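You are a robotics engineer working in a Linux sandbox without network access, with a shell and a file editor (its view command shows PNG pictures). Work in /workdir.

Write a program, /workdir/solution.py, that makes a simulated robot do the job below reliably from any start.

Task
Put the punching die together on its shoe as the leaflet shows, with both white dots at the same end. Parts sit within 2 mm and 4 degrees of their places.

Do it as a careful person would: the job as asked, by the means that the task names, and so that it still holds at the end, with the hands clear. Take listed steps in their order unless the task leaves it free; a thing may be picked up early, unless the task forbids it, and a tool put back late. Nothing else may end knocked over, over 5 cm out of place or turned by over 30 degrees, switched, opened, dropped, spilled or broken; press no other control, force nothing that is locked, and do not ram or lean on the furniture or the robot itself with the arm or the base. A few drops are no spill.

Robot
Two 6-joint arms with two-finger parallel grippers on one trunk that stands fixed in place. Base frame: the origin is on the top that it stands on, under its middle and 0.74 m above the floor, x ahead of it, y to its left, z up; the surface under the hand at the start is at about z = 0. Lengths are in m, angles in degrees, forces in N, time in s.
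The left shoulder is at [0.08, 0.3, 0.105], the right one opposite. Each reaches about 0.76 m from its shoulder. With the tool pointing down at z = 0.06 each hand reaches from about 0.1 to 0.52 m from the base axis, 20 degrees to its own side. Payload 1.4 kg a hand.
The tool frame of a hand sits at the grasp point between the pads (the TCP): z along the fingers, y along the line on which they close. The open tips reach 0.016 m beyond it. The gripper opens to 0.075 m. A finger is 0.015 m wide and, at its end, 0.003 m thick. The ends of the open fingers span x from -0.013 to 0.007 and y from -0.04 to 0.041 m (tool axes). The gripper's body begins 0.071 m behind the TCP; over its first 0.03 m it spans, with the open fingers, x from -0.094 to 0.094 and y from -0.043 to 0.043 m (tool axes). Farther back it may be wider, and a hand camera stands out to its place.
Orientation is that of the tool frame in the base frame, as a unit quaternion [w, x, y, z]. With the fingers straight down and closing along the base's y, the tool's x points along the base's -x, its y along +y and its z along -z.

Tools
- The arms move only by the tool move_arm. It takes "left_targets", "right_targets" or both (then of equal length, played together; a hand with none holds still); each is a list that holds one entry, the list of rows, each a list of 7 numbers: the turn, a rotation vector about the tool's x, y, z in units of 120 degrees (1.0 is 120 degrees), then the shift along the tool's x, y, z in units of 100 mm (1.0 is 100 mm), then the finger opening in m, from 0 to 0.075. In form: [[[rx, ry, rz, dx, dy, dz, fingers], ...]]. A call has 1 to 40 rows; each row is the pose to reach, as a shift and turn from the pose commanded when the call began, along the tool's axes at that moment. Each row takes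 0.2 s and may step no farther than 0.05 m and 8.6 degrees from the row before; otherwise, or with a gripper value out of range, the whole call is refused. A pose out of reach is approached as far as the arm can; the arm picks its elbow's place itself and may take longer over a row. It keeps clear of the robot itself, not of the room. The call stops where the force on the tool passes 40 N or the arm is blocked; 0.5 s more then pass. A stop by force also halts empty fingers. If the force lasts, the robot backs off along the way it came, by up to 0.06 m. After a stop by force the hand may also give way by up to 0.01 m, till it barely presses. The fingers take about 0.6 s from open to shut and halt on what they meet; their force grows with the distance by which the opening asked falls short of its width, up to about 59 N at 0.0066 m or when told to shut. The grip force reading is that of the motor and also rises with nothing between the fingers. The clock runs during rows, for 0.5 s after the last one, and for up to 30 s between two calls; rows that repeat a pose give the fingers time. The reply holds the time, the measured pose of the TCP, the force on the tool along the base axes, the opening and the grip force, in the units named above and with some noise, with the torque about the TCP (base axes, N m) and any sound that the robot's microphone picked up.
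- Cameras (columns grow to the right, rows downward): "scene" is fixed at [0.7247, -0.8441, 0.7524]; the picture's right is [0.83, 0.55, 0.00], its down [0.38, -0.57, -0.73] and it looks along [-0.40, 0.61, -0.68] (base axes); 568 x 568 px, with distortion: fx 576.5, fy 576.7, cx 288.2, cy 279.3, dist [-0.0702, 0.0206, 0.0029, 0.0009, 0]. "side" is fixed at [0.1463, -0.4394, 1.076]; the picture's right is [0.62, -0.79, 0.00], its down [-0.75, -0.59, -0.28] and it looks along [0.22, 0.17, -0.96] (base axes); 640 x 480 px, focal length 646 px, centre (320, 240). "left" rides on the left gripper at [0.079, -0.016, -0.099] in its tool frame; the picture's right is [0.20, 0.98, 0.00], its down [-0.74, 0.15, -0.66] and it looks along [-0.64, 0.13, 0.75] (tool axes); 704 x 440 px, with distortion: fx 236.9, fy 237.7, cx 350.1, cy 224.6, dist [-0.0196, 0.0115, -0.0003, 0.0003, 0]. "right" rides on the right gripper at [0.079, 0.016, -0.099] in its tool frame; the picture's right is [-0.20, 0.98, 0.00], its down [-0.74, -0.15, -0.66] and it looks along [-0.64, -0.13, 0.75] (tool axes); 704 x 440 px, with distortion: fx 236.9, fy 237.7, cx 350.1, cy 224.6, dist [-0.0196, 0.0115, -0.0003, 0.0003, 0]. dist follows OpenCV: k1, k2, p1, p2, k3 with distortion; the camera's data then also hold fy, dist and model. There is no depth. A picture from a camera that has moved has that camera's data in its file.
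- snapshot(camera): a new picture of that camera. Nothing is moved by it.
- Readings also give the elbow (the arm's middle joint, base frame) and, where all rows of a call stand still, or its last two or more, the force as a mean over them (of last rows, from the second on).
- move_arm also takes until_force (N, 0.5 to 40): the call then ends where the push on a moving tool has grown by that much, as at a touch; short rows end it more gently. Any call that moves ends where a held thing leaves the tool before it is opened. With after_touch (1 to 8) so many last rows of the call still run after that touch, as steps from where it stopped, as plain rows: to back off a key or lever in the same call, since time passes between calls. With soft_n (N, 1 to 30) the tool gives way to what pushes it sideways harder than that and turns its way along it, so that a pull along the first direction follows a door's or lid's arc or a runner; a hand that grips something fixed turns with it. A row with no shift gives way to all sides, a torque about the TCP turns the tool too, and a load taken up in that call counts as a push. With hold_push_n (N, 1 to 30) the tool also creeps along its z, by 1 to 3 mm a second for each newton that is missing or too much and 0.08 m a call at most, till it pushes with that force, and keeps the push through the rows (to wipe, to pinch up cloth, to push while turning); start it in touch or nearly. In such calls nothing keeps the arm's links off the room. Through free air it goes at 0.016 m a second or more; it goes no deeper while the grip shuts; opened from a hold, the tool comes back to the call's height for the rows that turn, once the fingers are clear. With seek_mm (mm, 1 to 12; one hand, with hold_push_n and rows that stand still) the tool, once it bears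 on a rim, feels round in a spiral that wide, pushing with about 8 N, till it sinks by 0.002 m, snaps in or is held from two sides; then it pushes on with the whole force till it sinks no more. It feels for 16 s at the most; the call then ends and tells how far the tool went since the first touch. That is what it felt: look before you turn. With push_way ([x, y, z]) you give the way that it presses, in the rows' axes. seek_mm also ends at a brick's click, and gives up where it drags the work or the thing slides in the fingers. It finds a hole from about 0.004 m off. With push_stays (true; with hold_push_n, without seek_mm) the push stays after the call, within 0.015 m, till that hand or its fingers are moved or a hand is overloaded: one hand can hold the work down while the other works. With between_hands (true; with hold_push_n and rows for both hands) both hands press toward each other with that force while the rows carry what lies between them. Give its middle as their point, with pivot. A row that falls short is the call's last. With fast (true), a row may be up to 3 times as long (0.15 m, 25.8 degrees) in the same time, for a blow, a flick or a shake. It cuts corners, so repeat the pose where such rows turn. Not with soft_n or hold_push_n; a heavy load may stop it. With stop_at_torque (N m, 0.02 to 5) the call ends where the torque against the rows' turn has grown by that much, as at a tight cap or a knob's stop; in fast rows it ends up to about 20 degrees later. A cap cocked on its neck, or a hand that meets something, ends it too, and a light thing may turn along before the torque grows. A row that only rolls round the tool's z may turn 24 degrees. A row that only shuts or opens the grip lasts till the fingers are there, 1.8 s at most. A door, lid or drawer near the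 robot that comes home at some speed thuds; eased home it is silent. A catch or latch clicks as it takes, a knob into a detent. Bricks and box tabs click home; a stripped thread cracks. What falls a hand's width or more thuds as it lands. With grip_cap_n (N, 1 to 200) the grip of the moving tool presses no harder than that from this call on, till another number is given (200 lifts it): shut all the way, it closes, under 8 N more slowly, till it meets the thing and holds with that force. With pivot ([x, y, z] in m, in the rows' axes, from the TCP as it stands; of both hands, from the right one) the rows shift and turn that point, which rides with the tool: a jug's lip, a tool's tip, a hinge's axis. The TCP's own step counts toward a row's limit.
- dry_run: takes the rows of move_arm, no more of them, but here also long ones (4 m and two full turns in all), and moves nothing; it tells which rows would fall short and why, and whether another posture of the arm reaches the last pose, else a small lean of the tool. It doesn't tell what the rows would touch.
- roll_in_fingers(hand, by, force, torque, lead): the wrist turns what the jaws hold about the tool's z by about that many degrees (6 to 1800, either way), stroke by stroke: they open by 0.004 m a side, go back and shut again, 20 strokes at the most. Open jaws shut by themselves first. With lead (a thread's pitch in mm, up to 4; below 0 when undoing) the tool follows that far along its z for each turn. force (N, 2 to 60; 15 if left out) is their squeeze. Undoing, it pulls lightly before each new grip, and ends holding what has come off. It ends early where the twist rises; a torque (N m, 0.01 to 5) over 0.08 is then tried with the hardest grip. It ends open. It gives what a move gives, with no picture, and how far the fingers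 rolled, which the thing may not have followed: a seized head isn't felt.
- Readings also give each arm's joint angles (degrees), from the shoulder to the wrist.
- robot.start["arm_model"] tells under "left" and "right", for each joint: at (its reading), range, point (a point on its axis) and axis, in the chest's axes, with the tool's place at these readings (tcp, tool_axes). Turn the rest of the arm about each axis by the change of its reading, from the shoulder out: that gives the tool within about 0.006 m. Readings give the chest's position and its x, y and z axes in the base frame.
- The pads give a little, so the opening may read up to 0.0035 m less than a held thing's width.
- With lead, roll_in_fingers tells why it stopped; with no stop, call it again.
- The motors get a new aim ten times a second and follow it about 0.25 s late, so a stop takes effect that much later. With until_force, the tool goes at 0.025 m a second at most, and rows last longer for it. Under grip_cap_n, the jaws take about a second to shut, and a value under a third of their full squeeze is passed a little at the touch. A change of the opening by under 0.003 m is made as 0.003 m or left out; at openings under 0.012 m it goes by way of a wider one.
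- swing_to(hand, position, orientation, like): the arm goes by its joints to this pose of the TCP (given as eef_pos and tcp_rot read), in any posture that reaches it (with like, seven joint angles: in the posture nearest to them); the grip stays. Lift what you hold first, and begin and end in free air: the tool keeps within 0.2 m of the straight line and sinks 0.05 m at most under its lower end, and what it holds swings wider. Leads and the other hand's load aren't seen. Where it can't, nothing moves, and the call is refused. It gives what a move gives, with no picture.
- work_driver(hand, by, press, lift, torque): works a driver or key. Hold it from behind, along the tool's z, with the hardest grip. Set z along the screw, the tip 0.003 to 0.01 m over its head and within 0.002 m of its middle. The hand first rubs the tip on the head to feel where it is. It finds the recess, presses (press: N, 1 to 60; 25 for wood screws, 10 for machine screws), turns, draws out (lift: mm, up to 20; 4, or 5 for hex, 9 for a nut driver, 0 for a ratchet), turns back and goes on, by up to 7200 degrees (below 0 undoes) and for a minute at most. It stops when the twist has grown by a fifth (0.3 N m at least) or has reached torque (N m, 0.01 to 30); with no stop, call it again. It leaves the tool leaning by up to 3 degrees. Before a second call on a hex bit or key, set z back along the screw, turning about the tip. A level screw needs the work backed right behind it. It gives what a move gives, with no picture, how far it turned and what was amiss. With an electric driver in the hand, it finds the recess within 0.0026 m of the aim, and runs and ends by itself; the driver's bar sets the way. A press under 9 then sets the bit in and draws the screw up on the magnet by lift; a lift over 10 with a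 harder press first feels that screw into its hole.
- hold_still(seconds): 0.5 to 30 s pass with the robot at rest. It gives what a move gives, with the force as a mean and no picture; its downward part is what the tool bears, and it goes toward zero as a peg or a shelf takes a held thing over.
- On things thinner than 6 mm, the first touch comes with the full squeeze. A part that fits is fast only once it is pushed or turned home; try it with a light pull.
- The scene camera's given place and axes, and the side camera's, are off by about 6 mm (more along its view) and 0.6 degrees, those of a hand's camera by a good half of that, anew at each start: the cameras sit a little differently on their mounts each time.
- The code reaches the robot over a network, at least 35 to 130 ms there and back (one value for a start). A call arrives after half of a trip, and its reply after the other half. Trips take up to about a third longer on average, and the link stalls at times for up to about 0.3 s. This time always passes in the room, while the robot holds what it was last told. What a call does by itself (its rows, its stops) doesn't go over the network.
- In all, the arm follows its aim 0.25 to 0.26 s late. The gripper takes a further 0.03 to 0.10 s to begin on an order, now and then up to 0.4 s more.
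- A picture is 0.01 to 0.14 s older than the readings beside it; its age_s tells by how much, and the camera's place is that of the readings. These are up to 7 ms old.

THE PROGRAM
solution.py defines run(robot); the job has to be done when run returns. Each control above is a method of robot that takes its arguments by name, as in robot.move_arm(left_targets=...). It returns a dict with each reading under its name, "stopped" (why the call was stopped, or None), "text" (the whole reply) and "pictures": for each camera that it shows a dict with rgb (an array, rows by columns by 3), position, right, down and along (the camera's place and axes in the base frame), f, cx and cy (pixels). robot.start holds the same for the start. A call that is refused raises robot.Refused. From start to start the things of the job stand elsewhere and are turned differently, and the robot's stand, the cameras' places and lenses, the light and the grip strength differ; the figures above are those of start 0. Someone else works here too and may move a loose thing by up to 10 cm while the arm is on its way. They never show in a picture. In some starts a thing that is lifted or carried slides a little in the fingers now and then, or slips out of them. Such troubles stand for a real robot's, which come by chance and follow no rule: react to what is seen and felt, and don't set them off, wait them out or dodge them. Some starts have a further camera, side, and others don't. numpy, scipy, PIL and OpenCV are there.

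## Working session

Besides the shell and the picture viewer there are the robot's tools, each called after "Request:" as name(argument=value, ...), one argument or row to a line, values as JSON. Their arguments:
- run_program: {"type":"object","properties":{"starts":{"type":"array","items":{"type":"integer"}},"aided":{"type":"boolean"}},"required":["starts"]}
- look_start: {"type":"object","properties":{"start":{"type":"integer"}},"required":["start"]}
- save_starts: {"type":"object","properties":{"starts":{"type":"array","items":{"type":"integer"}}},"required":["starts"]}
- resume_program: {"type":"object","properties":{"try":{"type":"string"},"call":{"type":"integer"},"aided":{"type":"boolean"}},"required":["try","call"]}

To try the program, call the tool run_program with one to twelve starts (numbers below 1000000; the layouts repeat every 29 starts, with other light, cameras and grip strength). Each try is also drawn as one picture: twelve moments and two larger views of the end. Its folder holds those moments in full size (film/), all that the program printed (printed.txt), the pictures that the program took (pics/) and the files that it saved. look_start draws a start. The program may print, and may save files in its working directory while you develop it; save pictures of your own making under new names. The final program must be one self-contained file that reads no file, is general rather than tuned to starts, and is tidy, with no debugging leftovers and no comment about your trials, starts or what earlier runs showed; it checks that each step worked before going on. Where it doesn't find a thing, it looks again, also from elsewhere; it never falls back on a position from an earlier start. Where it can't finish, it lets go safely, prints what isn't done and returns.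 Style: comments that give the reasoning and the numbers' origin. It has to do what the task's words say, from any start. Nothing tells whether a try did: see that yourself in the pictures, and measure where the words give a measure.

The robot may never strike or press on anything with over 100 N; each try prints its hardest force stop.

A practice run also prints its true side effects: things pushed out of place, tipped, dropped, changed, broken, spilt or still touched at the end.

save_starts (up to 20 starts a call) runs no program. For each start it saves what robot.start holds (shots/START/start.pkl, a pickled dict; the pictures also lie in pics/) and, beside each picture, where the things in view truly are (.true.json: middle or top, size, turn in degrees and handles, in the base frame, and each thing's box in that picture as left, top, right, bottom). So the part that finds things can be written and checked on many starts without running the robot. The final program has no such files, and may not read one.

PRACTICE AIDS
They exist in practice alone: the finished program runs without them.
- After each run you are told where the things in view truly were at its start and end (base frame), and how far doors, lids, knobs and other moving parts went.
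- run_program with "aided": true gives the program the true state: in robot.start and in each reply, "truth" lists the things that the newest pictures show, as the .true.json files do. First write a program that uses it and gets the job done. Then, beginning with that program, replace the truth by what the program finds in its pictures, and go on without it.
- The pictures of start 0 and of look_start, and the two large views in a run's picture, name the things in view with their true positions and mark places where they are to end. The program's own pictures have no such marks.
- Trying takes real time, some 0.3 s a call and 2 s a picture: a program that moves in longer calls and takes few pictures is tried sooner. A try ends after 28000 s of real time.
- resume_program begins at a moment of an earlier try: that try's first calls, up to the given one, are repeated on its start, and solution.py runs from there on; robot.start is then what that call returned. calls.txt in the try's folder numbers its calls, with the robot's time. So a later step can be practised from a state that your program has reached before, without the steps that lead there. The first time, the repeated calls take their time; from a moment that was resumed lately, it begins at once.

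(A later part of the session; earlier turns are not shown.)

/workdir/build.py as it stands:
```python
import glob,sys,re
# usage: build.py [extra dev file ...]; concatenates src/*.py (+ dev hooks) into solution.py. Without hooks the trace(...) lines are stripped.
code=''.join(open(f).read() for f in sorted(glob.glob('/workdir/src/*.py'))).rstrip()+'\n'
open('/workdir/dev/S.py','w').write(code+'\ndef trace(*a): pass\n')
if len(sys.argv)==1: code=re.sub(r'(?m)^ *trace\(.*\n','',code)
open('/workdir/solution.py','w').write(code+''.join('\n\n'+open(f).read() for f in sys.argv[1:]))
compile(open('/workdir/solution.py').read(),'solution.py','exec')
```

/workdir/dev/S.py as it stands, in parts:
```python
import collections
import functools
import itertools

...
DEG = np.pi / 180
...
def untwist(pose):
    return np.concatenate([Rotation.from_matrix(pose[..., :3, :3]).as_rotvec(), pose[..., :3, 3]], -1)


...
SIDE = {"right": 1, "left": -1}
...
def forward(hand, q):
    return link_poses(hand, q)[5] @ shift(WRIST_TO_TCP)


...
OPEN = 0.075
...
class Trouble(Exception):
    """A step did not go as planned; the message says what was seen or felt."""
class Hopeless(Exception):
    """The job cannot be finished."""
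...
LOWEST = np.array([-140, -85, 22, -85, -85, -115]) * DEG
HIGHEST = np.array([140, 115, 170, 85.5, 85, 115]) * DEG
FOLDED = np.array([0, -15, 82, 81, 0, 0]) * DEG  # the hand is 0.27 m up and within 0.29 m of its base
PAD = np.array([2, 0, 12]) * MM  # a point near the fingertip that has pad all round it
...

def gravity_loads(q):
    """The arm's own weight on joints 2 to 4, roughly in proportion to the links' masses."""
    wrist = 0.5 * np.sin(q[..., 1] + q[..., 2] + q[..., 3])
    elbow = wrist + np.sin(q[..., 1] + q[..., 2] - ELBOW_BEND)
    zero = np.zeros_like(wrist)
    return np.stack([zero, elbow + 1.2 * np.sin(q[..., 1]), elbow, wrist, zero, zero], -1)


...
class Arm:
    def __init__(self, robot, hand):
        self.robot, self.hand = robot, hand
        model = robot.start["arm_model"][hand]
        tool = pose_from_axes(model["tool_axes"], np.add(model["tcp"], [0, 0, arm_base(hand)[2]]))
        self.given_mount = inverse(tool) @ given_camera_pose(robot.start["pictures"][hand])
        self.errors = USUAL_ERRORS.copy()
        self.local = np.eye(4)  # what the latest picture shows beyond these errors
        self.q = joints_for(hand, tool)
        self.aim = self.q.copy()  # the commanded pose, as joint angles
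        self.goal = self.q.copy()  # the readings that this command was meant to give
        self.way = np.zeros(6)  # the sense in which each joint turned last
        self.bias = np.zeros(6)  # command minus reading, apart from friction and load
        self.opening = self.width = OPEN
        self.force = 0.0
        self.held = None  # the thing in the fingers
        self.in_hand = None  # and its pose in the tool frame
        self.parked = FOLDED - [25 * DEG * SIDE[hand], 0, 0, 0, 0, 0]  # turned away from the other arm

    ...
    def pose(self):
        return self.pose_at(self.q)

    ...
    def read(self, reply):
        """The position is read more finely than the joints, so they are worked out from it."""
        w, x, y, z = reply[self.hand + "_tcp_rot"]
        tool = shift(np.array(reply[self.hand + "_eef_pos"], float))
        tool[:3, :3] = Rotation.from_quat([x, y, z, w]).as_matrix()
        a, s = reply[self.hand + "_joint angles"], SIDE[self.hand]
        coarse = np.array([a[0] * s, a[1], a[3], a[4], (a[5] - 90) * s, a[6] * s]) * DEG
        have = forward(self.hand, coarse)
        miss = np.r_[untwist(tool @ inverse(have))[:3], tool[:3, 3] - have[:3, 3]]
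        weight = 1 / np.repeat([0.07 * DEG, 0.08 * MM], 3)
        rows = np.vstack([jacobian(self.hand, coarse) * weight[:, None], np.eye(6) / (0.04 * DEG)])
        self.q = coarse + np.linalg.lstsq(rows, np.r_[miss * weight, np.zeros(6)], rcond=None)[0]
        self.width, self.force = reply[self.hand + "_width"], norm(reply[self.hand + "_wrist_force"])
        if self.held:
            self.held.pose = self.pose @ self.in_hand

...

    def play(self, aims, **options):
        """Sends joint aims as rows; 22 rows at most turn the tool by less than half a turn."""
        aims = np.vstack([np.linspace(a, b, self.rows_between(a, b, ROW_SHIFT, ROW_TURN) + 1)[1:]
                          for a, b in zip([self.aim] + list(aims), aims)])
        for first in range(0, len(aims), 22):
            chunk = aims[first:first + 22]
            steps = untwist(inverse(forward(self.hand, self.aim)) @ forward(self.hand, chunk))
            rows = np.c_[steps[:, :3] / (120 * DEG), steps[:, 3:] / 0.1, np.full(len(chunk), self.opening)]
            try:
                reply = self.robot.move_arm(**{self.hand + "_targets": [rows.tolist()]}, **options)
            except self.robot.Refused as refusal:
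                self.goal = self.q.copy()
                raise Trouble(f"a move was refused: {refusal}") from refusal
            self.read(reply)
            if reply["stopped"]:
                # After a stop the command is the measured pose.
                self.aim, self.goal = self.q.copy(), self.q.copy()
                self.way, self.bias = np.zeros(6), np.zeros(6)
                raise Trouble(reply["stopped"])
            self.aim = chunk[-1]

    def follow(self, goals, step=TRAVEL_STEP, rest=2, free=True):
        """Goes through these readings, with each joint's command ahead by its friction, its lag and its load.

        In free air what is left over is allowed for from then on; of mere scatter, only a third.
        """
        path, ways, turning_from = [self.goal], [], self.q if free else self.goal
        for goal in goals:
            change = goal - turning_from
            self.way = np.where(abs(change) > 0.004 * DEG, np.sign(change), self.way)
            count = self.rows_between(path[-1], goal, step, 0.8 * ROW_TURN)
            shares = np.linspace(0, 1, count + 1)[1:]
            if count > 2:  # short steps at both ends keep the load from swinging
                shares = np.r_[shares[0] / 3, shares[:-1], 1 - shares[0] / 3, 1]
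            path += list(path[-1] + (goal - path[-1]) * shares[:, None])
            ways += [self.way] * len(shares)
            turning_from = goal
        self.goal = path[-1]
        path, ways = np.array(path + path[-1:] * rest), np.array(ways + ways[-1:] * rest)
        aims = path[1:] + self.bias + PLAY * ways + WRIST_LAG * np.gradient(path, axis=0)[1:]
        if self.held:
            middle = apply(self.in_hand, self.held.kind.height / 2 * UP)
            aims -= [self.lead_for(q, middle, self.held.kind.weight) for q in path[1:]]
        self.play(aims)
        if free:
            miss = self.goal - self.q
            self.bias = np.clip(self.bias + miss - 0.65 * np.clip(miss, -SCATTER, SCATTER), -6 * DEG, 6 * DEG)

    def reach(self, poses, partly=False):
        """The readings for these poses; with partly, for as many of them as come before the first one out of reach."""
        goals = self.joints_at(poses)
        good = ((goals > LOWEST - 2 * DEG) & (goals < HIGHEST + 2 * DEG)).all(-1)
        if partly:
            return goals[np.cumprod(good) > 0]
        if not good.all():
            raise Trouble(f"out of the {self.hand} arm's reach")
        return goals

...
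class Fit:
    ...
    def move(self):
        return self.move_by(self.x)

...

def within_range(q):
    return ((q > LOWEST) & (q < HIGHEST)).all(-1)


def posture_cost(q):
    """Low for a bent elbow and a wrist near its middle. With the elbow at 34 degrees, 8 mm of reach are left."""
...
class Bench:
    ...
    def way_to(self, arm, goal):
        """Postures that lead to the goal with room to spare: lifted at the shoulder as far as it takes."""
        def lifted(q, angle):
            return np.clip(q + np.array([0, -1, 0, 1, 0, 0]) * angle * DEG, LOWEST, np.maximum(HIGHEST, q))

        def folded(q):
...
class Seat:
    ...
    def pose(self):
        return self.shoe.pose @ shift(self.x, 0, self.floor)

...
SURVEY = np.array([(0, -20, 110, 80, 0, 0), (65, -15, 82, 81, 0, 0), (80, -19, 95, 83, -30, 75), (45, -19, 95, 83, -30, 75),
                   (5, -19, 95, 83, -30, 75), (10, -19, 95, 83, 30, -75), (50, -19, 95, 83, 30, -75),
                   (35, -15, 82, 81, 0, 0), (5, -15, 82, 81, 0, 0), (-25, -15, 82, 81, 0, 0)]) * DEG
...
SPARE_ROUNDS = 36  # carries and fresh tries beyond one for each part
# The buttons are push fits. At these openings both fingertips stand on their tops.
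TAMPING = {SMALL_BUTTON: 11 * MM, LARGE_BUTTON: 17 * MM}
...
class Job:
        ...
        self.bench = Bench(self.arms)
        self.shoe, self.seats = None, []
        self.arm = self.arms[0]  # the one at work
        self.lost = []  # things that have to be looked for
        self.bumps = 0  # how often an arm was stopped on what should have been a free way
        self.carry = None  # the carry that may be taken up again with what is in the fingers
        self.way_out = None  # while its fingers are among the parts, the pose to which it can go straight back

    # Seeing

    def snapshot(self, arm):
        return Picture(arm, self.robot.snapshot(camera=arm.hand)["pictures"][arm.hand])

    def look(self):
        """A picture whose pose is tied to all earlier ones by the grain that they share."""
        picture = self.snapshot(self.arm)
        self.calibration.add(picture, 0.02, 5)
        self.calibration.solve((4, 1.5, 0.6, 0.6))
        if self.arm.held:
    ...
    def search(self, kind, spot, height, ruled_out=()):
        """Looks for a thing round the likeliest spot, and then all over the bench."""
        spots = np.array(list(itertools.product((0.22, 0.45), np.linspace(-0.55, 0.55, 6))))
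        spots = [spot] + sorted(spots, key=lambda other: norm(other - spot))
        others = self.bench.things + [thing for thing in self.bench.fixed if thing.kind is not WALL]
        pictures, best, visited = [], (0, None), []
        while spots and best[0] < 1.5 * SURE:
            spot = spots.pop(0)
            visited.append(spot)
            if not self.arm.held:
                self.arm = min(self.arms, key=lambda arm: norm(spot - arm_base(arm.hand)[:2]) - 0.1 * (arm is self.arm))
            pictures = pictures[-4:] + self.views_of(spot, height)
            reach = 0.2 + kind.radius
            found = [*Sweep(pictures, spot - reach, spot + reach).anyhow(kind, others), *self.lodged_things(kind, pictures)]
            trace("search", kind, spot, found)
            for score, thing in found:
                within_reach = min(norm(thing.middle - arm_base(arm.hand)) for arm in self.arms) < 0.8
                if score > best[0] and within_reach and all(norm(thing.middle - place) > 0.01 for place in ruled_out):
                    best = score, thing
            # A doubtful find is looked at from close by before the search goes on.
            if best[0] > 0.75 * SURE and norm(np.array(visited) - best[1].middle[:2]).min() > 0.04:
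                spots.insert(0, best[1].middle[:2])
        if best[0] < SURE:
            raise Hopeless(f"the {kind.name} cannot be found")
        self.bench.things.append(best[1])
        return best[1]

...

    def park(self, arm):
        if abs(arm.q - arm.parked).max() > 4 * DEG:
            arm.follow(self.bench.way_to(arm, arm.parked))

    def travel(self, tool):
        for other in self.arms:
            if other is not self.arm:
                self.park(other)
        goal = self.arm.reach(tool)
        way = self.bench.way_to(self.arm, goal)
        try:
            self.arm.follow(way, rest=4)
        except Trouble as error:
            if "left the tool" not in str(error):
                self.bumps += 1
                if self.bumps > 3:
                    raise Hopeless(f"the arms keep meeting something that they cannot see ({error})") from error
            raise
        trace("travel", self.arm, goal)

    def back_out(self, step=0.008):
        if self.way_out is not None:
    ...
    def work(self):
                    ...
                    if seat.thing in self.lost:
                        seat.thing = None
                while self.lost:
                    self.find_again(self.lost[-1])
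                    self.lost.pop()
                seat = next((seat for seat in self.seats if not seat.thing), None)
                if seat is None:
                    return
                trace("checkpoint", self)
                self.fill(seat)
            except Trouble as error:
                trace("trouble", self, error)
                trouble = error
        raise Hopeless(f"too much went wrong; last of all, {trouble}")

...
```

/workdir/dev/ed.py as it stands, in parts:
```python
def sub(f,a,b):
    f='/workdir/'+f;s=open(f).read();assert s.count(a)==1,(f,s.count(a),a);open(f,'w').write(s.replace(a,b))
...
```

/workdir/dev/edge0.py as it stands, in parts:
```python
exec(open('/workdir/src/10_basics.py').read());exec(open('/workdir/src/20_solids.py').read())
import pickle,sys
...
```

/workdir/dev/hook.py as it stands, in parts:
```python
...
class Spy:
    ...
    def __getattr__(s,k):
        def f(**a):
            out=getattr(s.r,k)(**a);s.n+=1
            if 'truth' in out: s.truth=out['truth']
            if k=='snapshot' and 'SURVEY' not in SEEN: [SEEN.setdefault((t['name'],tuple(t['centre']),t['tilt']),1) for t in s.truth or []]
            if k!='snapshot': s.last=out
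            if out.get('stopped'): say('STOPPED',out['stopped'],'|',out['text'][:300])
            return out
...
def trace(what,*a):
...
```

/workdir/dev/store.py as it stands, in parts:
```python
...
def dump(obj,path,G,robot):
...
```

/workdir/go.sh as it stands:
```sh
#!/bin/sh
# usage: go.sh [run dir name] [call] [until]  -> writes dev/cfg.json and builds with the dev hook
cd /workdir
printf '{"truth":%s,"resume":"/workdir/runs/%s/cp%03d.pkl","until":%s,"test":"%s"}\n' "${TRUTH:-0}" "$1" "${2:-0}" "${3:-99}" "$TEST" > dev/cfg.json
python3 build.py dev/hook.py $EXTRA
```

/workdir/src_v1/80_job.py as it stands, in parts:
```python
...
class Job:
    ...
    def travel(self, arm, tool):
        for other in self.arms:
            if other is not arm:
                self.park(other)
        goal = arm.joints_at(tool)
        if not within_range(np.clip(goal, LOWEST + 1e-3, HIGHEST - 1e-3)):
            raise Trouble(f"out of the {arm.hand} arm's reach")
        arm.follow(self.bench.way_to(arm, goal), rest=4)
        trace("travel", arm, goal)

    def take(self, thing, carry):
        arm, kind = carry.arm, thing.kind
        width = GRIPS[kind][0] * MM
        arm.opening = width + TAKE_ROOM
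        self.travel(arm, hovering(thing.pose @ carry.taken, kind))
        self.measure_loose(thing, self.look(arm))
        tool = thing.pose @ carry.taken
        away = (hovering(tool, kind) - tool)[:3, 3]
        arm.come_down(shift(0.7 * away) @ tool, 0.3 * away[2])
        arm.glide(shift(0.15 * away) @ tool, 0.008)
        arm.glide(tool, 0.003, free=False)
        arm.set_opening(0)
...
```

```bash
cd /workdir && for a in "025_start362 96 116" "024_start341 400 415" "025_start376 240 256" "026_start387 348 363"; do set -- $a; echo "== $1"; awk -v a=$2 -v b=$3 '$1>=a && $1<=b' runs/$1/trace.txt | grep " travel\| down\| glide\| push\|STOP\|TROUB\|PLAN\|press" | sed 's/turn.*eq/eq/' | cut -c1-140 | tail -9; done; sed -n 60,241p src/50_pictures.py
```

```text
== 025_start362
105  glide z18.3 rtz [-1.5 1.3 3.4] eq [0.2 -0.7 -0.3 1.1 -0.5 0.0] Fz 16
106  push  z13.8 rtz [-1.9 2.9 5.6] eq [0.5 -0.8 -0.7 2.0 -0.7 0.3] Fz 28
107 STOPPED stopped in row 1 (left hand): the force on the tool passed its limit at 40 N (the readings are from after the stop); the command
107 TROUBLE stopped in row 1 (left hand): the force on the tool passed its limit at 40 N (the readings are from after the stop); the command
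110  glide z46.3 rtz [5.6 1.9 -6.9] eq [-0.3 0.0 0.5 -3.5 -0.1 0.7] Fz -2
110 PLAN large button 25 at [0.331 0.221] left cost 8.7 pitch 45 drop 0 relay [0.31 0.51] t 265
111  travel left [24 24 114 66 41 -56] err [-0.4 -0.3 -1.0] bias [0.2 0.0 -0.3 3.2 0.0 -0.5]
112 TROUBLE the large button is not where it was | width 42.0 tool [331 273 52]
115  travel left [-26 -12 116 68 -3 -26] err [-10.9 8.4 -13.6] bias [1.3 1.8 -4.3 4.4 2.3 -0.1]
== 024_start341
404  down  z49.5 rtz [1.4 0.2 0.8] eq [-0.0 0.1 -0.3 0.0 -0.1 0.2] Fz -3
405  down  z49.5 rtz [0.2 -0.3 0.3] eq [-0.1 -0.1 0.0 -0.1 -0.1 -0.2] Fz -2
406  push  z44.5 rtz [-0.8 0.1 0.4] eq [0.0 -0.0 -0.0 0.2 0.1 0.1] Fz 2
407  push  z43.1 rtz [-0.9 -0.2 1.6] eq [0.0 -0.1 -0.3 0.5 0.2 0.2] Fz 6
408  push  z41.7 rtz [-0.9 -0.2 2.8] eq [0.0 -0.2 -0.4 0.6 0.2 0.2] Fz 7
409  push  z47.0 rtz [-0.3 -0.4 0.5] eq [0.1 -0.1 0.1 -0.0 0.3 0.1] Fz -3
411  glide z131.5 rtz [-1.8 0.4 -1.3] eq [0.1 0.4 -0.3 0.7 0.0 0.2] Fz -3
412 TROUBLE the small punch is not where it was | width 26.2 tool [385 -81 142]
414  travel right [24 11 93 68 -4 -26] err [7.4 10.1 4.0] bias [0.0 0.2 0.1 1.8 1.6 -0.0]
== 025_start376
246  press 14 z9.4 F [-7 -5 -4] lag [0.0 -0.2 1.0 1.0 0.2 0.0]
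247  press 14 z6.1 F [-7 -5 -1] lag [-0.0 -0.1 1.2 0.9 0.2 -0.1]
248  press 14 z5.2 F [-0 -0 7] lag [0.0 0.5 0.8 1.0 0.1 0.0]
249  press 7 z4.7 F [0 0 5] lag [-0.0 0.4 0.5 0.5 0.0 -0.0]
250  press -1 z79.6 F [-1 -1 -1] lag [-0.0 -0.0 0.1 -0.1 -0.0 -0.0]
251  press -1 z81.9 F [-10 -6 -5] lag [0.1 -0.1 0.6 -0.6 -0.0 -0.0]
253  glide z134.2 rtz [10.6 0.4 -0.8] eq [0.1 0.2 -0.1 -2.3 0.1 -0.1] Fz -4
254 PLAN collar -74 at [0.513 -0.398] right cost 1.2 pitch 15 drop 8  t 534
255  travel right [-12 36 70 53 -0 1] err [-8.2 0.5 -3.0] bias [0.0 0.0 -0.6 0.8 0.0 0.2]
== 026_start387
349  press -1 z43.1 F [-1 0 -0] lag [-0.0 0.0 -0.1 0.2 0.1 -0.0]
351  glide z137.3 rtz [-0.9 0.2 0.7] eq [0.0 -0.0 -0.1 0.3 -0.1 -0.1] Fz -3
352 PLAN red spring -25 at [0.266 -0.239] right cost 1.3 pitch 20 drop 0  t 866
354  travel right [16 -24 136 50 -0 -2] err [-0.9 2.6 0.8] bias [0.1 0.1 -0.2 0.1 0.4 0.3]
356  down  z46.2 rtz [0.3 -0.6 -0.5] eq [0.2 0.4 -0.2 0.0 0.5 0.2] Fz 1
357  glide z22.3 rtz [-0.7 -0.5 -0.8] eq [0.2 0.4 -0.1 0.2 0.4 0.3] Fz -1
358  push  z17.5 rtz [0.2 -0.4 0.3] eq [0.2 -0.1 0.0 -0.1 0.4 0.3] Fz 4
361  glide z40.6 rtz [5.5 0.3 -35.1] eq [0.2 3.5 6.1 -9.6 0.2 0.5] Fz -4
362  travel right [57 48 41 72 0 0] err [0.8 -5.4 11.9] bias [0.3 1.6 -6.0 6.0 0.3 0.0]
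        size = np.array(self.rgb.shape[1::-1])
        return ((pixels >= margin) & (pixels <= size - 1 - margin)).all(-1)

    @staticmethod
    def sample(image, pixels):
        return cv2.remap(image, pixels.astype(np.float32), None, cv2.INTER_LINEAR)

    def clear_of_gripper(self):
        mask = np.ones(self.rgb.shape[:2], np.uint8)
        for solid in gripper_shape(self.width).solids:
            outline = cv2.convexHull(self.project(solid.points, self.arm.mount).astype(np.int32))
            cv2.fillConvexPoly(mask, outline, 0)
        return cv2.erode(mask, np.ones((5, 5), np.uint8))

    def tints_beside_wood(self):
        """Tints as differences from the bench's wood, which takes out the light and the camera's cast."""
        tint = tints(self.rgb.astype(np.float32))
        rows, columns = np.mgrid[4:tint.shape[0]:8, 4:tint.shape[1]:8].reshape(2, -1)
        looks_down = self.rays(np.c_[columns, rows]) @ self.pose[2, :3] < -0.4
        some = tint[rows, columns][looks_down]
        woody = some[(abs(some[:, 1] - 0.22) < 0.17) & (abs(some[:, 2] - 0.42) < 0.27) & (some[:, 0] > 3.8)]
        return tint - (np.median(woody, 0) if len(woody) > 20 else np.float32([4.8, 0.2, 0.4]))

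    def wood(self):
        tint = cv2.GaussianBlur(self.tints_beside_wood(), (0, 0), 1)
        return ((abs(tint) < [0.7, 0.05, 0.11]).all(-1) & (self.clear_of_gripper() > 0)).astype(np.float32)

    def find_grain(self):
        """Features of the wood, taken in a view from straight above so that all pictures agree."""
        height = self.eye[2]
        self.cell, half = max(height / 300, 0.7 * MM), 300
        middle = self.eye[:2] + self.pose[:2, 2] * height
        steps = np.arange(-half, half) * self.cell
        spots = np.stack(np.broadcast_arrays(middle[0] + steps[:, None], middle[1] + steps, 0.0), -1)
        pixels = self.project(spots)
        valid = ((self.sample(self.wood(), pixels) > 0.99) & (norm(spots - self.eye) < 2.4 * height)).astype(np.float32)
        grey = np.log(self.sample(self.rgb.mean(2, dtype=np.float32), pixels) + 4)
        shade = cv2.GaussianBlur(grey * valid, (0, 0), 12) / (cv2.GaussianBlur(valid, (0, 0), 12) + 1e-6)
        view = np.clip(128 + 700 * (grey - shade) * valid, 0, 255).astype(np.uint8)
        found = SIFT.detect(view, cv2.erode(valid.astype(np.uint8), np.ones((11, 11), np.uint8)))
        found = [cv2.KeyPoint(*k.pt, k.size, 0, k.response, k.octave)
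                 for k in {k.pt: k for k in found if k.size < 14}.values()]
        self.grain = np.zeros((0, 3))
        if len(found) >= 10:
            found, marks = SIFT.compute(view, found)
            cells = np.array([k.pt[::-1] for k in found]) - 0.25 - half
            self.grain = np.c_[middle + cells * self.cell, np.zeros(len(cells))]
            self.grain_marks = np.sqrt(marks / (marks.sum(1, keepdims=True) + 1e-6)).astype(np.float16)
            self.grain_rays = self.rays(self.project(self.grain))


def shared_grain(a, b, slack):
    """Rays of the same spots of grain in two pictures whose poses may be off by the slack (m)."""
    if not len(a.grain) or not len(b.grain):
        return None
    alike = np.where(cdist(a.grain, b.grain) < slack, np.float32(a.grain_marks) @ np.float32(b.grain_marks).T, 0)
    partner = alike.argmax(1)
    second, best = np.partition(alike, -2, 1)[:, -2:].T
    mine = np.flatnonzero((best > 0.85) & (1 - best < 0.7 * (1 - second))
                          & (alike.argmax(0)[partner] == np.arange(len(partner))))
    if len(mine) < 10:
        return None
    theirs = partner[mine]
    agree = cv2.findHomography(a.grain[mine, :2], b.grain[theirs, :2], cv2.RANSAC, 1.5 * max(a.cell, b.cell))[1]
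    if agree is None or agree.sum() < 10:
        return None
    keep = np.flatnonzero(agree)
    keep = keep[::1 + len(keep) // 80]
    return a.grain_rays[mine[keep]], b.grain_rays[theirs[keep]]


def fingertip_pixels(pictures):
    """The tips of the open fingers. The brightest of all pictures shows them dark on a light ground."""
    first = pictures[0]
    light = np.sort([(p.rgb.mean(2) / 255) ** GAMMA for p in pictures], 0)[-2]
    light = np.minimum(light, np.percentile(light[:len(light) // 2], 30))  # an even ground, as light as the wood
    tips = []
    for tip in on_both_fingers(FINGERTIP, first.width):
        left, top = first.project(tip[0], first.arm.mount).astype(int) - 26
        patch = cv2.resize(light[top:top + 74, left:left + 52], None, fx=4, fy=4, interpolation=cv2.INTER_CUBIC)
        dark = patch < (np.median(patch[:40]) + np.percentile(patch[-60:], 10)) / 2
        labels = cv2.connectedComponents(dark.astype(np.uint8))[1]
        rows, columns = np.nonzero(labels == np.bincount(labels[-8:][dark[-8:]], minlength=1).argmax())
        if rows.min() > 3:
            end = rows < rows.min() + 6
            tips.append((tip[0], np.array([left + (columns[end].mean() + 0.5) / 4, top + rows.min() / 4]) - 0.5))
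    return tips


class Calibration:
    """Finds both arms' errors by making all pictures agree on where the grain lies."""
    OWN_SPREAD = np.repeat([0.15 * DEG, 0.6 * MM], 3)  # what such fits leave over from pose to pose
    KEPT = 24  # the latest pictures keep their pixels, which covers the survey; of the others only the grain is needed

    def __init__(self, arms):
        self.arms, self.pictures, self.links, self.tips = list(arms), [], [], []
        self.pins = []

    def pin(self):
        """Keeps the pictures so far where they are; later ones might else shift the frame under what has been found."""
        self.pins = [picture.eye[:2].copy() for picture in self.pictures]

    def add(self, picture, slack, most=20):
        picture.find_grain()
        if len(picture.grain):
            middle = picture.grain.mean(0)
            shared = [np.sum(norm(p.grain - middle) < 0.15) for p in self.pictures]
            for other in np.argsort(shared)[::-1][:most]:
                # The lower picture is the sharper one, so its spots are carried into the other.
                pair = sorted([(other, self.pictures[other]), (len(self.pictures), picture)], key=lambda p: p[1].eye[2])
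                rays = shared_grain(pair[0][1], pair[1][1], slack) if shared[other] else None
                if rays:
                    self.links.append(np.c_[np.tile([pair[0][0], pair[1][0]], (len(rays[0]), 1)), rays[0], rays[1]])
        self.pictures.append(picture)
        for old in self.pictures[:-self.KEPT]:
            old.rgb = None

    def cameras(self, errors):
        poses = np.zeros((len(self.pictures), 4, 4))
        for arm, mine in zip(self.arms, errors.reshape(2, -1)):
            which = [i for i, p in enumerate(self.pictures) if p.arm is arm]
            q = np.array([self.pictures[i].q for i in which]).reshape(-1, 6)
            poses[which] = true_tool(arm.hand, q, mine) @ arm.given_mount @ twist(mine[MOUNT])
        return poses

    def grain_equations(self, cameras, tolerance):
        """Normal equations in each camera's own turn and shift, from misses in pixels."""
        links = np.vstack(self.links)
        i, j, from_i, from_j = links[:, 0].astype(int), links[:, 1].astype(int), links[:, 2:5], links[:, 5:]
        turn_i, turn_j, focal = cameras[i, :3, :3], cameras[j, :3, :3], self.pictures[0].focal[0]
        ray = np.einsum("nab,nb->na", turn_i, from_i)
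        length = -cameras[i, 2, 3] / ray[:, 2]
        seen = np.einsum("nba,nb->na", turn_j, cameras[i, :3, 3] + ray * length[:, None] - cameras[j, :3, 3])
        flat = seen[:, :2] / seen[:, 2:]
        miss = (flat - from_j[:, :2]) * focal
        by_seen = np.concatenate([np.tile(np.eye(2), (len(i), 1, 1)), -flat[..., None]], 2) * focal / seen[:, 2:, None]
        along_ray = np.eye(3) - ray[:, :, None] * UP / ray[:, 2:, None]
        by_spot = by_seen @ np.swapaxes(turn_j, 1, 2) @ along_ray @ turn_i
        slopes = np.concatenate([np.cross((from_i * length[:, None])[:, None], by_spot), by_spot,
                                 np.cross(by_seen, seen[:, None]), -by_seen], 2)
        weight = 1 / np.sqrt(1 + (miss ** 2).sum(1) / tolerance ** 2) / 0.7
        columns = np.c_[6 * i[:, None] + np.arange(6), 6 * j[:, None] + np.arange(6)]
        matrix = csr_matrix(((slopes * weight[:, None, None]).ravel(),
                             (np.repeat(np.arange(2 * len(i)), 12), np.repeat(columns, 2, 0).ravel())),
                            shape=(2 * len(i), 6 * len(cameras)))
        self.miss = np.median(norm(miss))
        return (matrix.T @ matrix).toarray(), matrix.T @ (miss * weight[:, None]).ravel()

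    def tip_misses(self, errors):
        mounts = {arm: arm.given_mount @ twist(mine[MOUNT]) for arm, mine in zip(self.arms, errors.reshape(2, -1))}
        return np.ravel([p.project(tip, mounts[p.arm]) - pixel for p, tip, pixel in self.tips]) / 0.3

    def solve(self, tolerances):
        """Gauss-Newton steps that trust misses up to each of the tolerances (pixels) in turn."""
        count = 2 * len(USUAL_ERRORS)
        x = np.concatenate([arm.errors for arm in self.arms] + [p.own for p in self.pictures])
        usual = np.r_[USUAL_ERRORS, USUAL_ERRORS, np.zeros(len(x) - count)]
        spread = np.r_[ERROR_SPREAD, ERROR_SPREAD, np.tile(self.OWN_SPREAD, len(self.pictures))]
        nudges = np.eye(count) * 1e-6
        for tolerance in tolerances if self.links else ():
            errors, cameras = x[:count], self.cameras(x[:count])
            poses = cameras @ twist(x[count:].reshape(-1, 6))
            matrix, pull = self.grain_equations(poses, tolerance)
            for i, (pose, pin) in enumerate(zip(poses, self.pins)):
                own_shift, slopes = slice(6 * i + 3, 6 * i + 6), pose[:2, :3] / (2 * MM)
                matrix[own_shift, own_shift] += slopes.T @ slopes
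                pull[own_shift] += slopes.T @ (pose[:2, 3] - pin) / (2 * MM)
            moved = np.array([inverse(cameras) @ self.cameras(errors + nudge) for nudge in nudges])
            chain = np.c_[moved[..., [2, 0, 1, 0, 1, 2], [1, 2, 0, 3, 3, 3]].reshape(count, -1).T * 1e6, np.eye(len(pull))]
            matrix, pull = chain.T @ matrix @ chain + np.diag(spread ** -2), chain.T @ pull + (x - usual) / spread ** 2
            tips = self.tip_misses(errors)
            slopes = np.array([self.tip_misses(errors + nudge) - tips for nudge in nudges]) * 1e6
            matrix[:count, :count] += slopes @ slopes.T
            pull[:count] += slopes @ tips
            x = x - np.linalg.solve(matrix, pull)
        for arm, mine in zip(self.arms, x[:count].reshape(2, -1)):
            arm.errors = mine
        for picture, camera, own in zip(self.pictures, self.cameras(x[:count]), x[count:].reshape(-1, 6)):
            picture.own, picture.pose = own, camera @ twist(own)
            picture.arm.local = picture.pose @ inverse(camera)
```

```bash
cd /workdir && rm -rf src_v6b && cat dev/ed.py && cat > dev/x2.py <<'E'
from ed import *
sub('40_arm','''FOLDED = np.array(''','''TIGHTEST = 151 * DEG  # of the elbow plus a third of the wrist's pitch; at 156 dry_run has the gripper meet its upper arm
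FOLDED = np.array(''')
sub('40_arm','''def gravity_loads(q):''','''def within_range(q, slack=0.0):
    return ((q > LOWEST - slack) & (q < HIGHEST + slack)).all(-1) & (q[..., 2] + q[..., 3] / 3 < TIGHTEST + slack)


def gravity_loads(q):''')
sub('70_plan','''def within_range(q):
    return ((q > LOWEST) & (q < HIGHEST)).all(-1)


''','')
sub('40_arm','''        good = ((goals > LOWEST - 2 * DEG) & (goals < HIGHEST + 2 * DEG)).all(-1)
''','''        good = within_range(goals, 2 * DEG)
''')
sub('40_arm','''        self.force = 0.0
''','''        self.force = self.time = 0.0
        self.angles = robot.start[hand + "_joint angles"]  # as the robot gives them
''')
sub('40_arm','''        a, s = reply[self.hand + "_joint angles"], SIDE[self.hand]
''','''        self.angles, self.time = reply[self.hand + "_joint angles"], reply["time_s"]
        a, s = self.angles, SIDE[self.hand]
''')
sub('40_arm','''    def play(self, aims, **options):
        """Sends joint aims as rows; 22 rows at most turn the tool by less than half a turn."""
''','''    def aim_afresh(self):
        """Rows count from the command, which cannot be read. A swing to where the tool already is makes it known again."""
        self.aim, self.goal = self.q.copy(), self.q.copy()
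        self.way, self.bias = np.zeros(6), np.zeros(6)
        tool = forward(self.hand, self.q)
        orientation = np.roll(Rotation.from_matrix(tool[:3, :3]).as_quat(), 1)
        # If the swing is refused, the command still lies close to the readings.
        with contextlib.suppress(self.robot.Refused):
            self.read(self.robot.swing_to(hand=self.hand, position=tool[:3, 3].tolist(),
                                          orientation=orientation.tolist(), like=list(self.angles)))
        trace("note", "aim afresh", (self.q - self.aim) / DEG)

    def play(self, aims, **options):
        """Sends joint aims as rows; 22 rows at most turn the tool by less than half a turn."""
        aims = np.clip(aims, np.minimum(LOWEST - 2 * DEG, self.aim), np.maximum(HIGHEST + 2 * DEG, self.aim))
''')
sub('40_arm','''            if reply["stopped"]:
                # After a stop the command is the measured pose.
                self.aim, self.goal = self.q.copy(), self.q.copy()
                self.way, self.bias = np.zeros(6), np.zeros(6)
                raise Trouble(reply["stopped"])
''','''            # A row that falls short ends the call as well, though it does not count as a stop.
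            ended = reply["stopped"] or next((f"{key}: {reply[key]}" for key in reply if "out of reach" in key), None)
            if ended:
                self.aim_afresh()
                raise Trouble(ended)
''')
sub('40_arm','''-6 * DEG, 6 * DEG)''','''-3 * DEG, 3 * DEG)''')
sub('10_basics','''import collections
''','''import collections
import contextlib
''')
sub('70_plan','''            return np.clip(q + np.array([0, -1, 0, 1, 0, 0]) * angle * DEG, LOWEST, np.maximum(HIGHEST, q))
''','''            q = np.clip(q + np.array([0, -1, 0, 1, 0, 0]) * angle * DEG, LOWEST, np.maximum(HIGHEST, q))
            q[2] = min(q[2], TIGHTEST - q[3] / 3)
            return q
''')
sub('80_job','''    def park(self, arm):
        if abs(arm.q - arm.parked).max() > 4 * DEG:
            arm.follow(self.bench.way_to(arm, arm.parked))

    def travel(self, tool):
        for other in self.arms:
            if other is not self.arm:
                self.park(other)
        goal = self.arm.reach(tool)
        way = self.bench.way_to(self.arm, goal)
        try:
            self.arm.follow(way, rest=4)
''','''    def move(self, arm, goal):
        # A bias is mostly under 0.6 degrees. A much larger one was learnt in a touch, and would spoil a long way.
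        if abs(arm.bias).max() > 1.5 * DEG:
            arm.aim_afresh()
        way = self.bench.way_to(arm, goal)
        try:
            arm.follow(way, rest=4)
''')
sub('80_job','''            raise
        trace("travel", self.arm, goal)
''','''            raise
        trace("travel", arm, goal)

    def park(self, arm):
        if abs(arm.q - arm.parked).max() > 4 * DEG:
            self.move(arm, arm.parked)

    def travel(self, tool):
        for other in self.arms:
            if other is not self.arm:
                self.park(other)
        self.move(self.arm, self.arm.reach(tool))
''')
sub('80_job','''# The buttons are push fits.''','''PATIENCE = 3000  # seconds on the robot's clock; the job takes about 900
# The buttons are push fits.''')
sub('80_job','''    # Seeing

''','''    def watch_the_clock(self):
        if max(arm.time for arm in self.arms) > PATIENCE:
            raise Hopeless("it has taken three times as long as it should")

    # Seeing

''')
sub('80_job','''            spot = spots.pop(0)
''','''            self.watch_the_clock()
            spot = spots.pop(0)
''')
sub('80_job','''                trace("checkpoint", self)
''','''                self.watch_the_clock()
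                trace("checkpoint", self)
''')
E
cd dev && python3 x2.py && cd .. && sed -i "s/            if out.get('stopped'): say('STOPPED',out\['stopped'\],'|',out\['text'\]\[:300\])/            if out.get('stopped'): say('STOPPED',out['stopped'][:150])\n            [say('SHORT',v) for k2,v in out.items() if 'out of reach' in k2]\n            [say('KEY',k2,v) for k2,v in out.items() if not k2.startswith(('left_','right_','chest')) and k2 not in ('stopped','text','time_s','pictures','truth') and 'joints allow' not in k2 and 'out of reach' not in k2]/" dev/hook.py && grep -n "SHORT" dev/hook.py && ./go.sh none 0 && cat dev/p1.py | head -40
```

```text
def sub(f,a,b):
    f='/workdir/'+f;s=open(f).read();assert s.count(a)==1,(f,s.count(a),a);open(f,'w').write(s.replace(a,b))
def between(f,a,b,new):
    f='/workdir/'+f;s=open(f).read();assert s.count(a)==1,(f,s.count(a),a);i=s.index(a);j=s.index(b,i+1) if b else len(s);open(f,'w').write(s[:i]+new+s[j:])Traceback (most recent call last):
  File "/workdir/dev/x2.py", line 2, in <module>
    sub('40_arm','''FOLDED = np.array(''','''TIGHTEST = 151 * DEG  # of the elbow plus a third of the wrist's pitch; at 156 dry_run has the gripper meet its upper arm
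    ~~~^^^^^^^^^^^^^^^^^^^^^^^^^^^^^^^^^^^^^^^^^^^^^^^^^^^^^^^^^^^^^^^^^^^^^^^^^^^^^^^^^^^^^^^^^^^^^^^^^^^^^^^^^^^^^^^^^^^^^^^^^^^^^^^^^^^^^^^^^^^^^^^^^^^^^^^^^^^^^^^
    FOLDED = np.array(''')
    ^^^^^^^^^^^^^^^^^^^^^^
  File "/workdir/dev/ed.py", line 2, in sub
    f='/workdir/'+f;s=open(f).read();assert s.count(a)==1,(f,s.count(a),a);open(f,'w').write(s.replace(a,b))
                      ~~~~^^^
FileNotFoundError: [Errno 2] No such file or directory: '/workdir/40_arm'
```

```bash
cd /workdir && python3 - <<'E'
s=open('dev/ed.py').read().replace("f='/workdir/'+f;","f='/workdir/'+(f if '/' in f else 'src/'+f+'.py');")
open('dev/ed.py','w').write(s)
E
cd dev && python3 x2.py && cd .. && sed -i "s/            if out.get('stopped'): say('STOPPED',out\['stopped'\],'|',out\['text'\]\[:300\])/            if out.get('stopped'): say('STOPPED',out['stopped'][:150])\n            [say('SHORT',v) for k2,v in out.items() if 'out of reach' in k2]\n            [say('KEY',k2,v) for k2,v in out.items() if not k2.startswith(('left_','right_','chest')) and k2 not in ('stopped','text','time_s','pictures','truth') and 'joints allow' not in k2 and 'out of reach' not in k2]/" dev/hook.py && grep -n "SHORT" dev/hook.py && ./go.sh none 0 && cat dev/p1.py | head -40; cat dev/q1.py
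```

```text
13:            [say('SHORT',v) for k2,v in out.items() if 'out of reach' in k2]
from sv import *
def bench_for(l):
    class R: start=pickle.load(open('/workdir/shots/0/start.pkl','rb'))
    arms=[Arm(R,h) for h in SIDE]
    for a in arms: a.q=FOLDED.copy();a.errors[:]=0
    B=Bench(arms);B.things=true_things(l)
    L=[t for t in truth(l) if t['name']=='leaflet'] or [dict(centre=[.598,.22],yaw=-93)]
    lp=standing(*L[0]['centre'][:2],L[0]['yaw']*DEG)
    pl=sorted([t.pose for t in B.things if t.kind is PILLAR],key=lambda T:T[:3,3]@T[:3,0]);B.things.append(Thing(RACK,pl[0]@shift(.085,0,-.004)))
    n=B.things[-1].pose[:3,1];B.fixed+=[Thing(EASEL,lp),Thing(WALL,spin(2,yaw_of(B.things[-1].pose))@shift(0,max(*apply(lp,EASEL.points)@n,*(arm_base(h)@n+.3 for h in SIDE))))]
    class SW: low=np.array([-.1,-.75]);CELL=.002;shape=(500,750)
    B.sweep=SW;c=np.ones(SW.shape,np.uint8)
    for t in truth(l):
        if 'tin' in t['name'] or 'carton' in t['name']:
            pts=apply(standing(*t['centre'][:2],t['yaw']*DEG),np.array([[1,1,0],[1,-1,0],[-1,-1,0],[-1,1,0]])*t['size']/2)[:,:2];cv2.fillConvexPoly(c,((pts-SW.low)/.002).astype(np.int32)[:,::-1],0)
    B.to_clutter=cv2.distanceTransform(c,cv2.DIST_L2,3)*.002
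    return B
if __name__=='__main__':
  for l in map(int,sys.argv[1:]) if sys.argv[1:] else range(29):
    B=bench_for(l);shoe=[t for t in B.things if t.kind is SHOE];done=[];o='';t0=time.time()
    if not shoe: print(l,'no shoe');continue
    for st in STEPS:
        seat=Seat(shoe[0],*st);c=[t for t in B.things if t.kind is st[0] and t not in done];nm=''.join(w[0] for w in st[0].name.split()).upper()
        if not c: o+=f' {nm}?';continue
        t=c[0];o+=' '+nm+':'
        for k in range(4):
            p=B.plan(t,seat)
            if not np.isfinite(p.cost):
                p=B.plan_drag(t)
                if np.isfinite(p.cost):
                    T=t.pose@p.taken;sk=np.arcsin(-p.taken[0,1]*np.sign(p.taken[1,1]))*(not t.kind.round);pad=apply(T,PAD);o+='drag(%s c%.1f pitch%.0f roll%.0f skew%.0f x%.0f mv%s %.0f)'%(p.arm.hand[0],p.cost,np.arccos(-T[2,2])/DEG,np.arcsin(T[2,1])/DEG,sk/DEG,apply(p.taken,PAD)[0]/MM,((p.moves[-1]@t.pose-t.pose)[:2,3]/MM).round(),untwist(p.moves[-1])[2]/DEG);t.pose=shift(-3*MM*UP)@p.moves[-1]@shift(pad)@spin(2,sk)@shift(-pad)@t.pose;continue
            if not np.isfinite(p.cost): o+='FAIL(r%.3f)'%min(norm(t.pose[:2,3]-arm_base(h)[:2]) for h in SIDE);break
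            o+=p.arm.hand[0]+'%d'%round(PITCHES[p.index[1]]/DEG)
            if p.spot is None: o+='+%d'%round(p.drop/MM) if p.drop else '';break
            t.pose=p.spot;o+='>'
        t.pose=seat.pose;done.append(t)
    print(l,'%.0fs'%(time.time()-t0),o,flush=True)
import sys,time,resource,signal,traceback
import S,store
from S import *
job=store.load(sys.argv[1],vars(S))
seat=next(s for s in job.seats if not s.thing)
def alarm(*a): raise KeyboardInterrupt
signal.signal(signal.SIGALRM,alarm);signal.alarm(200)
t=time.time()
try:
    c,th=job.bench.choose(job.loose(seat.kind),seat)
    print(seat.kind.name,type(c).__name__,c.cost,getattr(c,'spot',None))
except KeyboardInterrupt: traceback.print_exc()
print('s',time.time()-t,'MB',resource.getrusage(resource.RUSAGE_SELF).ru_maxrss/1024)
```

```bash
cd /workdir/dev && (python3 p1.py $(seq 0 14) > /tmp/a.txt & python3 p1.py $(seq 15 28) > /tmp/b.txt; wait); cat /tmp/a.txt /tmp/b.txt | sed 's/drag(\([lr]\)[^)]*)/D\1/g' | cut -c1-170
```

```text
0 11s  SB:r15 LB:r20 P:r20 P:r30 C:r20+8 C:r30 SP:r35 RS:r15 YS:r20 SP:r20 LP:r25 TP:r30
1 22s  SB:r10 LB:r35>r10 P:r10 P:r10 C:r15+8 C:r15+8 SP:l5>r5 RS:r10 YS:r10 SP:r10 LP:r10 TP:r30
2 24s  SB:r10 LB:r10 P:r10 P:r10 C:r15+8 C:r20+8 SP:r10 RS:r10 YS:r5 SP:r10 LP:r0 TP:r55>r15
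3 21s  SB:r10 LB:r10 P:r10 P:r10 C:r15+8 C:r15+8 SP:r10>r5 RS:r10 YS:r25 SP:r10 LP:r0 TP:r10
4 24s  SB:r10 LB:r-10 P:r10 P:r10 C:r15+8 C:r15+8 SP:l0>r10 RS:r35>r10 YS:r15 SP:r10 LP:l50 TP:r15
5 24s  SB:l10 LB:l10 P:l25 P:l20 C:l0+8 C:l15+8 SP:Dll30 RS:l10 YS:l10 SP:l10 LP:l10 TP:l20
6 19s  SB:r15 LB:r10 P:r10 P:r10 C:r15+8 C:r35 SP:l5>r10 RS:r10 YS:r10 SP:r10 LP:r10 TP:r25
7 24s  SB:l10 LB:l10 P:l25 P:l20 C:l15+8 C:r-15 SP:Dll30 RS:l10 YS:l-5 SP:l10 LP:l10 TP:l15
8 12s  SB:l5 LB:l10 P:l10 P:l10 C:l15+8 C:l15+8 SP:l5 RS:l-10 YS:l10 SP:l10 LP:l-5 TP:l15
9 17s  SB:r10 LB:r45>r10 P:r10 P:r20 C:r15+8 C:r20+8 SP:l5>r25 RS:r40>r10 YS:r10 SP:r-10 LP:r15 TP:r20
10 18s  SB:l15 LB:l10 P:l10 P:l10 C:l15+8 C:l15+8 SP:l5 RS:l30 YS:l10 SP:l-15 LP:Drl0 TP:l25
11 27s  SB:r10 LB:Drr45>r10 P:r15 P:r10 C:r15+8 C:r15+8 SP:l5>r10 RS:r20 YS:r10 SP:r10 LP:r-20 TP:r30
12 19s  SB:r10 LB:r10 P:r15 P:r10 C:r15+8 C:r30 SP:l10>r5 RS:r10 YS:r40>r10 SP:r10 LP:r10 TP:r15
13 23s  SB:l10 LB:l10 P:l25 P:l20 C:l15+8 C:l15+8 SP:Dll30 RS:l10 YS:l10 SP:l10 LP:l10 TP:l10
14 23s  SB:l5 LB:l10 P:l25 P:l20 C:l15+8 C:l15+8 SP:Dll30 RS:l10 YS:l10 SP:l25 LP:l10 TP:l15
15 22s  SB:r10 LB:r10 P:r10 P:r10 C:r15+8 C:r45>r15+8 SP:r10 RS:r10 YS:r10 SP:r40 LP:r10 TP:r20
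16 21s  SB:l10 LB:l-20>l10 P:l10 P:l10 C:l15+8 C:r20+8 SP:l5 RS:l10 YS:l10 SP:l10 LP:FAIL(r0.086) TP:r10>l10
17 22s  SB:r10 LB:r10 P:r15 P:r10 C:r15+8 C:r15+8 SP:r20 RS:r10 YS:r15 SP:r10 LP:r-5 TP:r45>r15
18 21s  SB:l10 LB:l10 P:l25 P:l20 C:l0+8 C:l15+8 SP:l20>l5 RS:l10 YS:l10 SP:l10 LP:l10 TP:l10
19 16s  SB:r10 LB:r10 P:r10 P:r10 C:r35 C:r15+8 SP:r20 RS:r10 YS:r15 SP:r10 LP:l50 TP:r15
20 19s  SB:r15 LB:r10 P:r25 P:r15 C:r25+4 C:r15+8 SP:r-15+16 RS:r15 YS:r35>r10 SP:r20 LP:r15 TP:r45>r25
21 43s  SB:r10 LB:r10 P:r10 P:r15 C:r15+8 C:Drr45>r15+8 SP:r20 RS:r20 YS:r-5 SP:r10 LP:r-25 TP:r25
22 33s  SB:r10 LB:r20 P:r10 P:r10 C:r15+8 C:Drr25+4 SP:l5>r5 RS:r30 YS:r15 SP:r0 LP:r5 TP:r15
23 19s  SB:r10 LB:r10 P:r10 P:r10 C:r15+8 C:r15+8 SP:r5 RS:r25 YS:r15 SP:r5 LP:r10 TP:r50>r10
24 12s  SB:r50>r10 LB:r30 P:r20 P:r10 C:r35 C:r15+8 SP:r35 RS:r10 YS:r10 SP:r15 LP:r15 TP:r20
25 20s  SB:r10 LB:r55>r10 P:r10 P:r15 C:r30 C:r15+8 SP:l10>r10 RS:r20 YS:r10 SP:r-10 LP:r10 TP:r15
26 24s  SB:r10 LB:r10 P:r10 P:r10 C:l15+8 C:r10+12 SP:l-10>l15 RS:r10 YS:r40>r10 SP:l10 LP:r10 TP:r15
27 38s  SB:r45>r10 LB:r25 P:r10 P:r15 C:r15+8 C:r15+8 SP:l5>r10 RS:r10 YS:Drr25 SP:r10 LP:r0 TP:r10
28 14s  SB:r10 LB:r10 P:r10 P:r15 C:r45>r15+8 C:r15+8 SP:r10 RS:r10 YS:r10 SP:r10 LP:r10 TP:r25
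```

```bash
cd /workdir && cat > dev/tprobe.py <<'E'
import re
def dry(arm,qs):
    steps=untwist(inverse(forward(arm.hand,arm.aim))@forward(arm.hand,qs))
    rows=np.c_[steps[:,:3]/(120*DEG),steps[:,3:]/0.1,np.full(len(qs),OPEN)]
    return SPY.dry_run(**{arm.hand+'_targets':[rows.tolist()]})
def tprobe(job):
    import pickle
    for a in job.arms: a.follow([SURVEY[0]])
    res=[];rng=np.random.default_rng(0)
    def first(arm,q,lo,hi,n=32):
        a,b=np.array(q,float),np.array(q,float);a[2],b[2]=lo,hi
        s=a.copy();s[2]=112
        qs=np.vstack([np.linspace(arm.q/DEG,s,5)[1:],np.linspace(s,a,5)[1:],np.linspace(a,b,n)])
        try: text=dry(arm,qs*DEG)['text']
        except Exception as e: return None
        m=re.findall(r'row (\d+): ([^;)]*)',text)
        return (qs[int(m[0][0])-1],m[0][1],text) if m else None
    for i in range(110):
        arm=job.arms[i%2]
        q=[0,-25,0,rng.uniform(20,84),rng.uniform(-45,45)*(i%3>0),rng.uniform(-80,80)*(0.4 if i%4<2 else 1)]
        r=first(arm,q,120,170)
        if r: r=first(arm,q,r[0][2]-3,r[0][2]+0.1) or r;res.append((arm.hand,)+r)
    pickle.dump(res,open('probe.pkl','wb'))
E
TEST=tprobe EXTRA=dev/tprobe.py ./go.sh none 0; sed -i "s/ and 'joints allow' not in k2 and/ and k!='dry_run' and 'joints allow' not in k2 and/" dev/hook.py;  TEST=tprobe EXTRA=dev/tprobe.py ./go.sh none 0
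```

```text
(no output)
```

Request:
run_program(
  starts=[0],
)

```text
start 0: the program ran to its end; ended at 22 s after 215 calls; force stops 0; side effects: none; picture: runs/030_start0/film.png
truly, at the start (base frame, m): die shoe middle [0.54, -0.189, 0.012], turned -48.0 degrees; guide pillar middle [0.17, 0.0, 0.06], turned -45.0 degrees; spacer collar middle [0.493, -0.292, 0.007], turned -57.0 degrees; guide pillar middle [0.21, -0.04, 0.06], turned -45.0 degrees; spacer collar middle [0.462, -0.254, 0.007], turned 63.0 degrees; small die button middle [0.433, -0.104, 0.014], turned 80.0 degrees; red die spring middle [0.467, -0.445, 0.014], turned -73.0 degrees; small punch middle [0.343, -0.283, 0.023], turned -146.0 degrees; large die button middle [0.427, -0.381, 0.014], turned 85.0 degrees; yellow die spring middle [0.561, -0.461, 0.014], turned 54.0 degrees; large punch middle [0.403, -0.29, 0.023], turned -77.0 degrees; stripper plate middle [0.352, -0.018, 0.006], turned -7.0 degrees; top plate middle [0.411, -0.516, 0.023], turned 144.0 degrees; spotting blue tin middle [0.339, 0.339, 0.03], turned -45.0 degrees; leaflet middle [0.614, 0.003, 0.133], turned -49.0 degrees
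truly, at the end (base frame, m): die shoe middle [0.54, -0.189, 0.012], turned -48.0 degrees; guide pillar middle [0.17, 0.0, 0.06], turned -45.0 degrees; spacer collar middle [0.493, -0.292, 0.007], turned -57.0 degrees; guide pillar middle [0.21, -0.04, 0.06], turned -45.0 degrees; spacer collar middle [0.462, -0.254, 0.007], turned 63.0 degrees; small die button middle [0.433, -0.104, 0.014], turned 80.0 degrees; red die spring middle [0.467, -0.445, 0.014], turned -73.0 degrees; small punch middle [0.343, -0.283, 0.023], turned -146.0 degrees; large die button middle [0.427, -0.381, 0.014], turned 85.0 degrees; yellow die spring middle [0.561, -0.461, 0.014], turned 54.0 degrees; large punch middle [0.403, -0.29, 0.023], turned -77.0 degrees; stripper plate middle [0.352, -0.018, 0.006], turned -7.0 degrees; top plate middle [0.411, -0.516, 0.023], turned 144.0 degrees; spotting blue tin middle [0.339, 0.339, 0.03], turned -45.0 degrees
calls 215 real 38 MB 91
```

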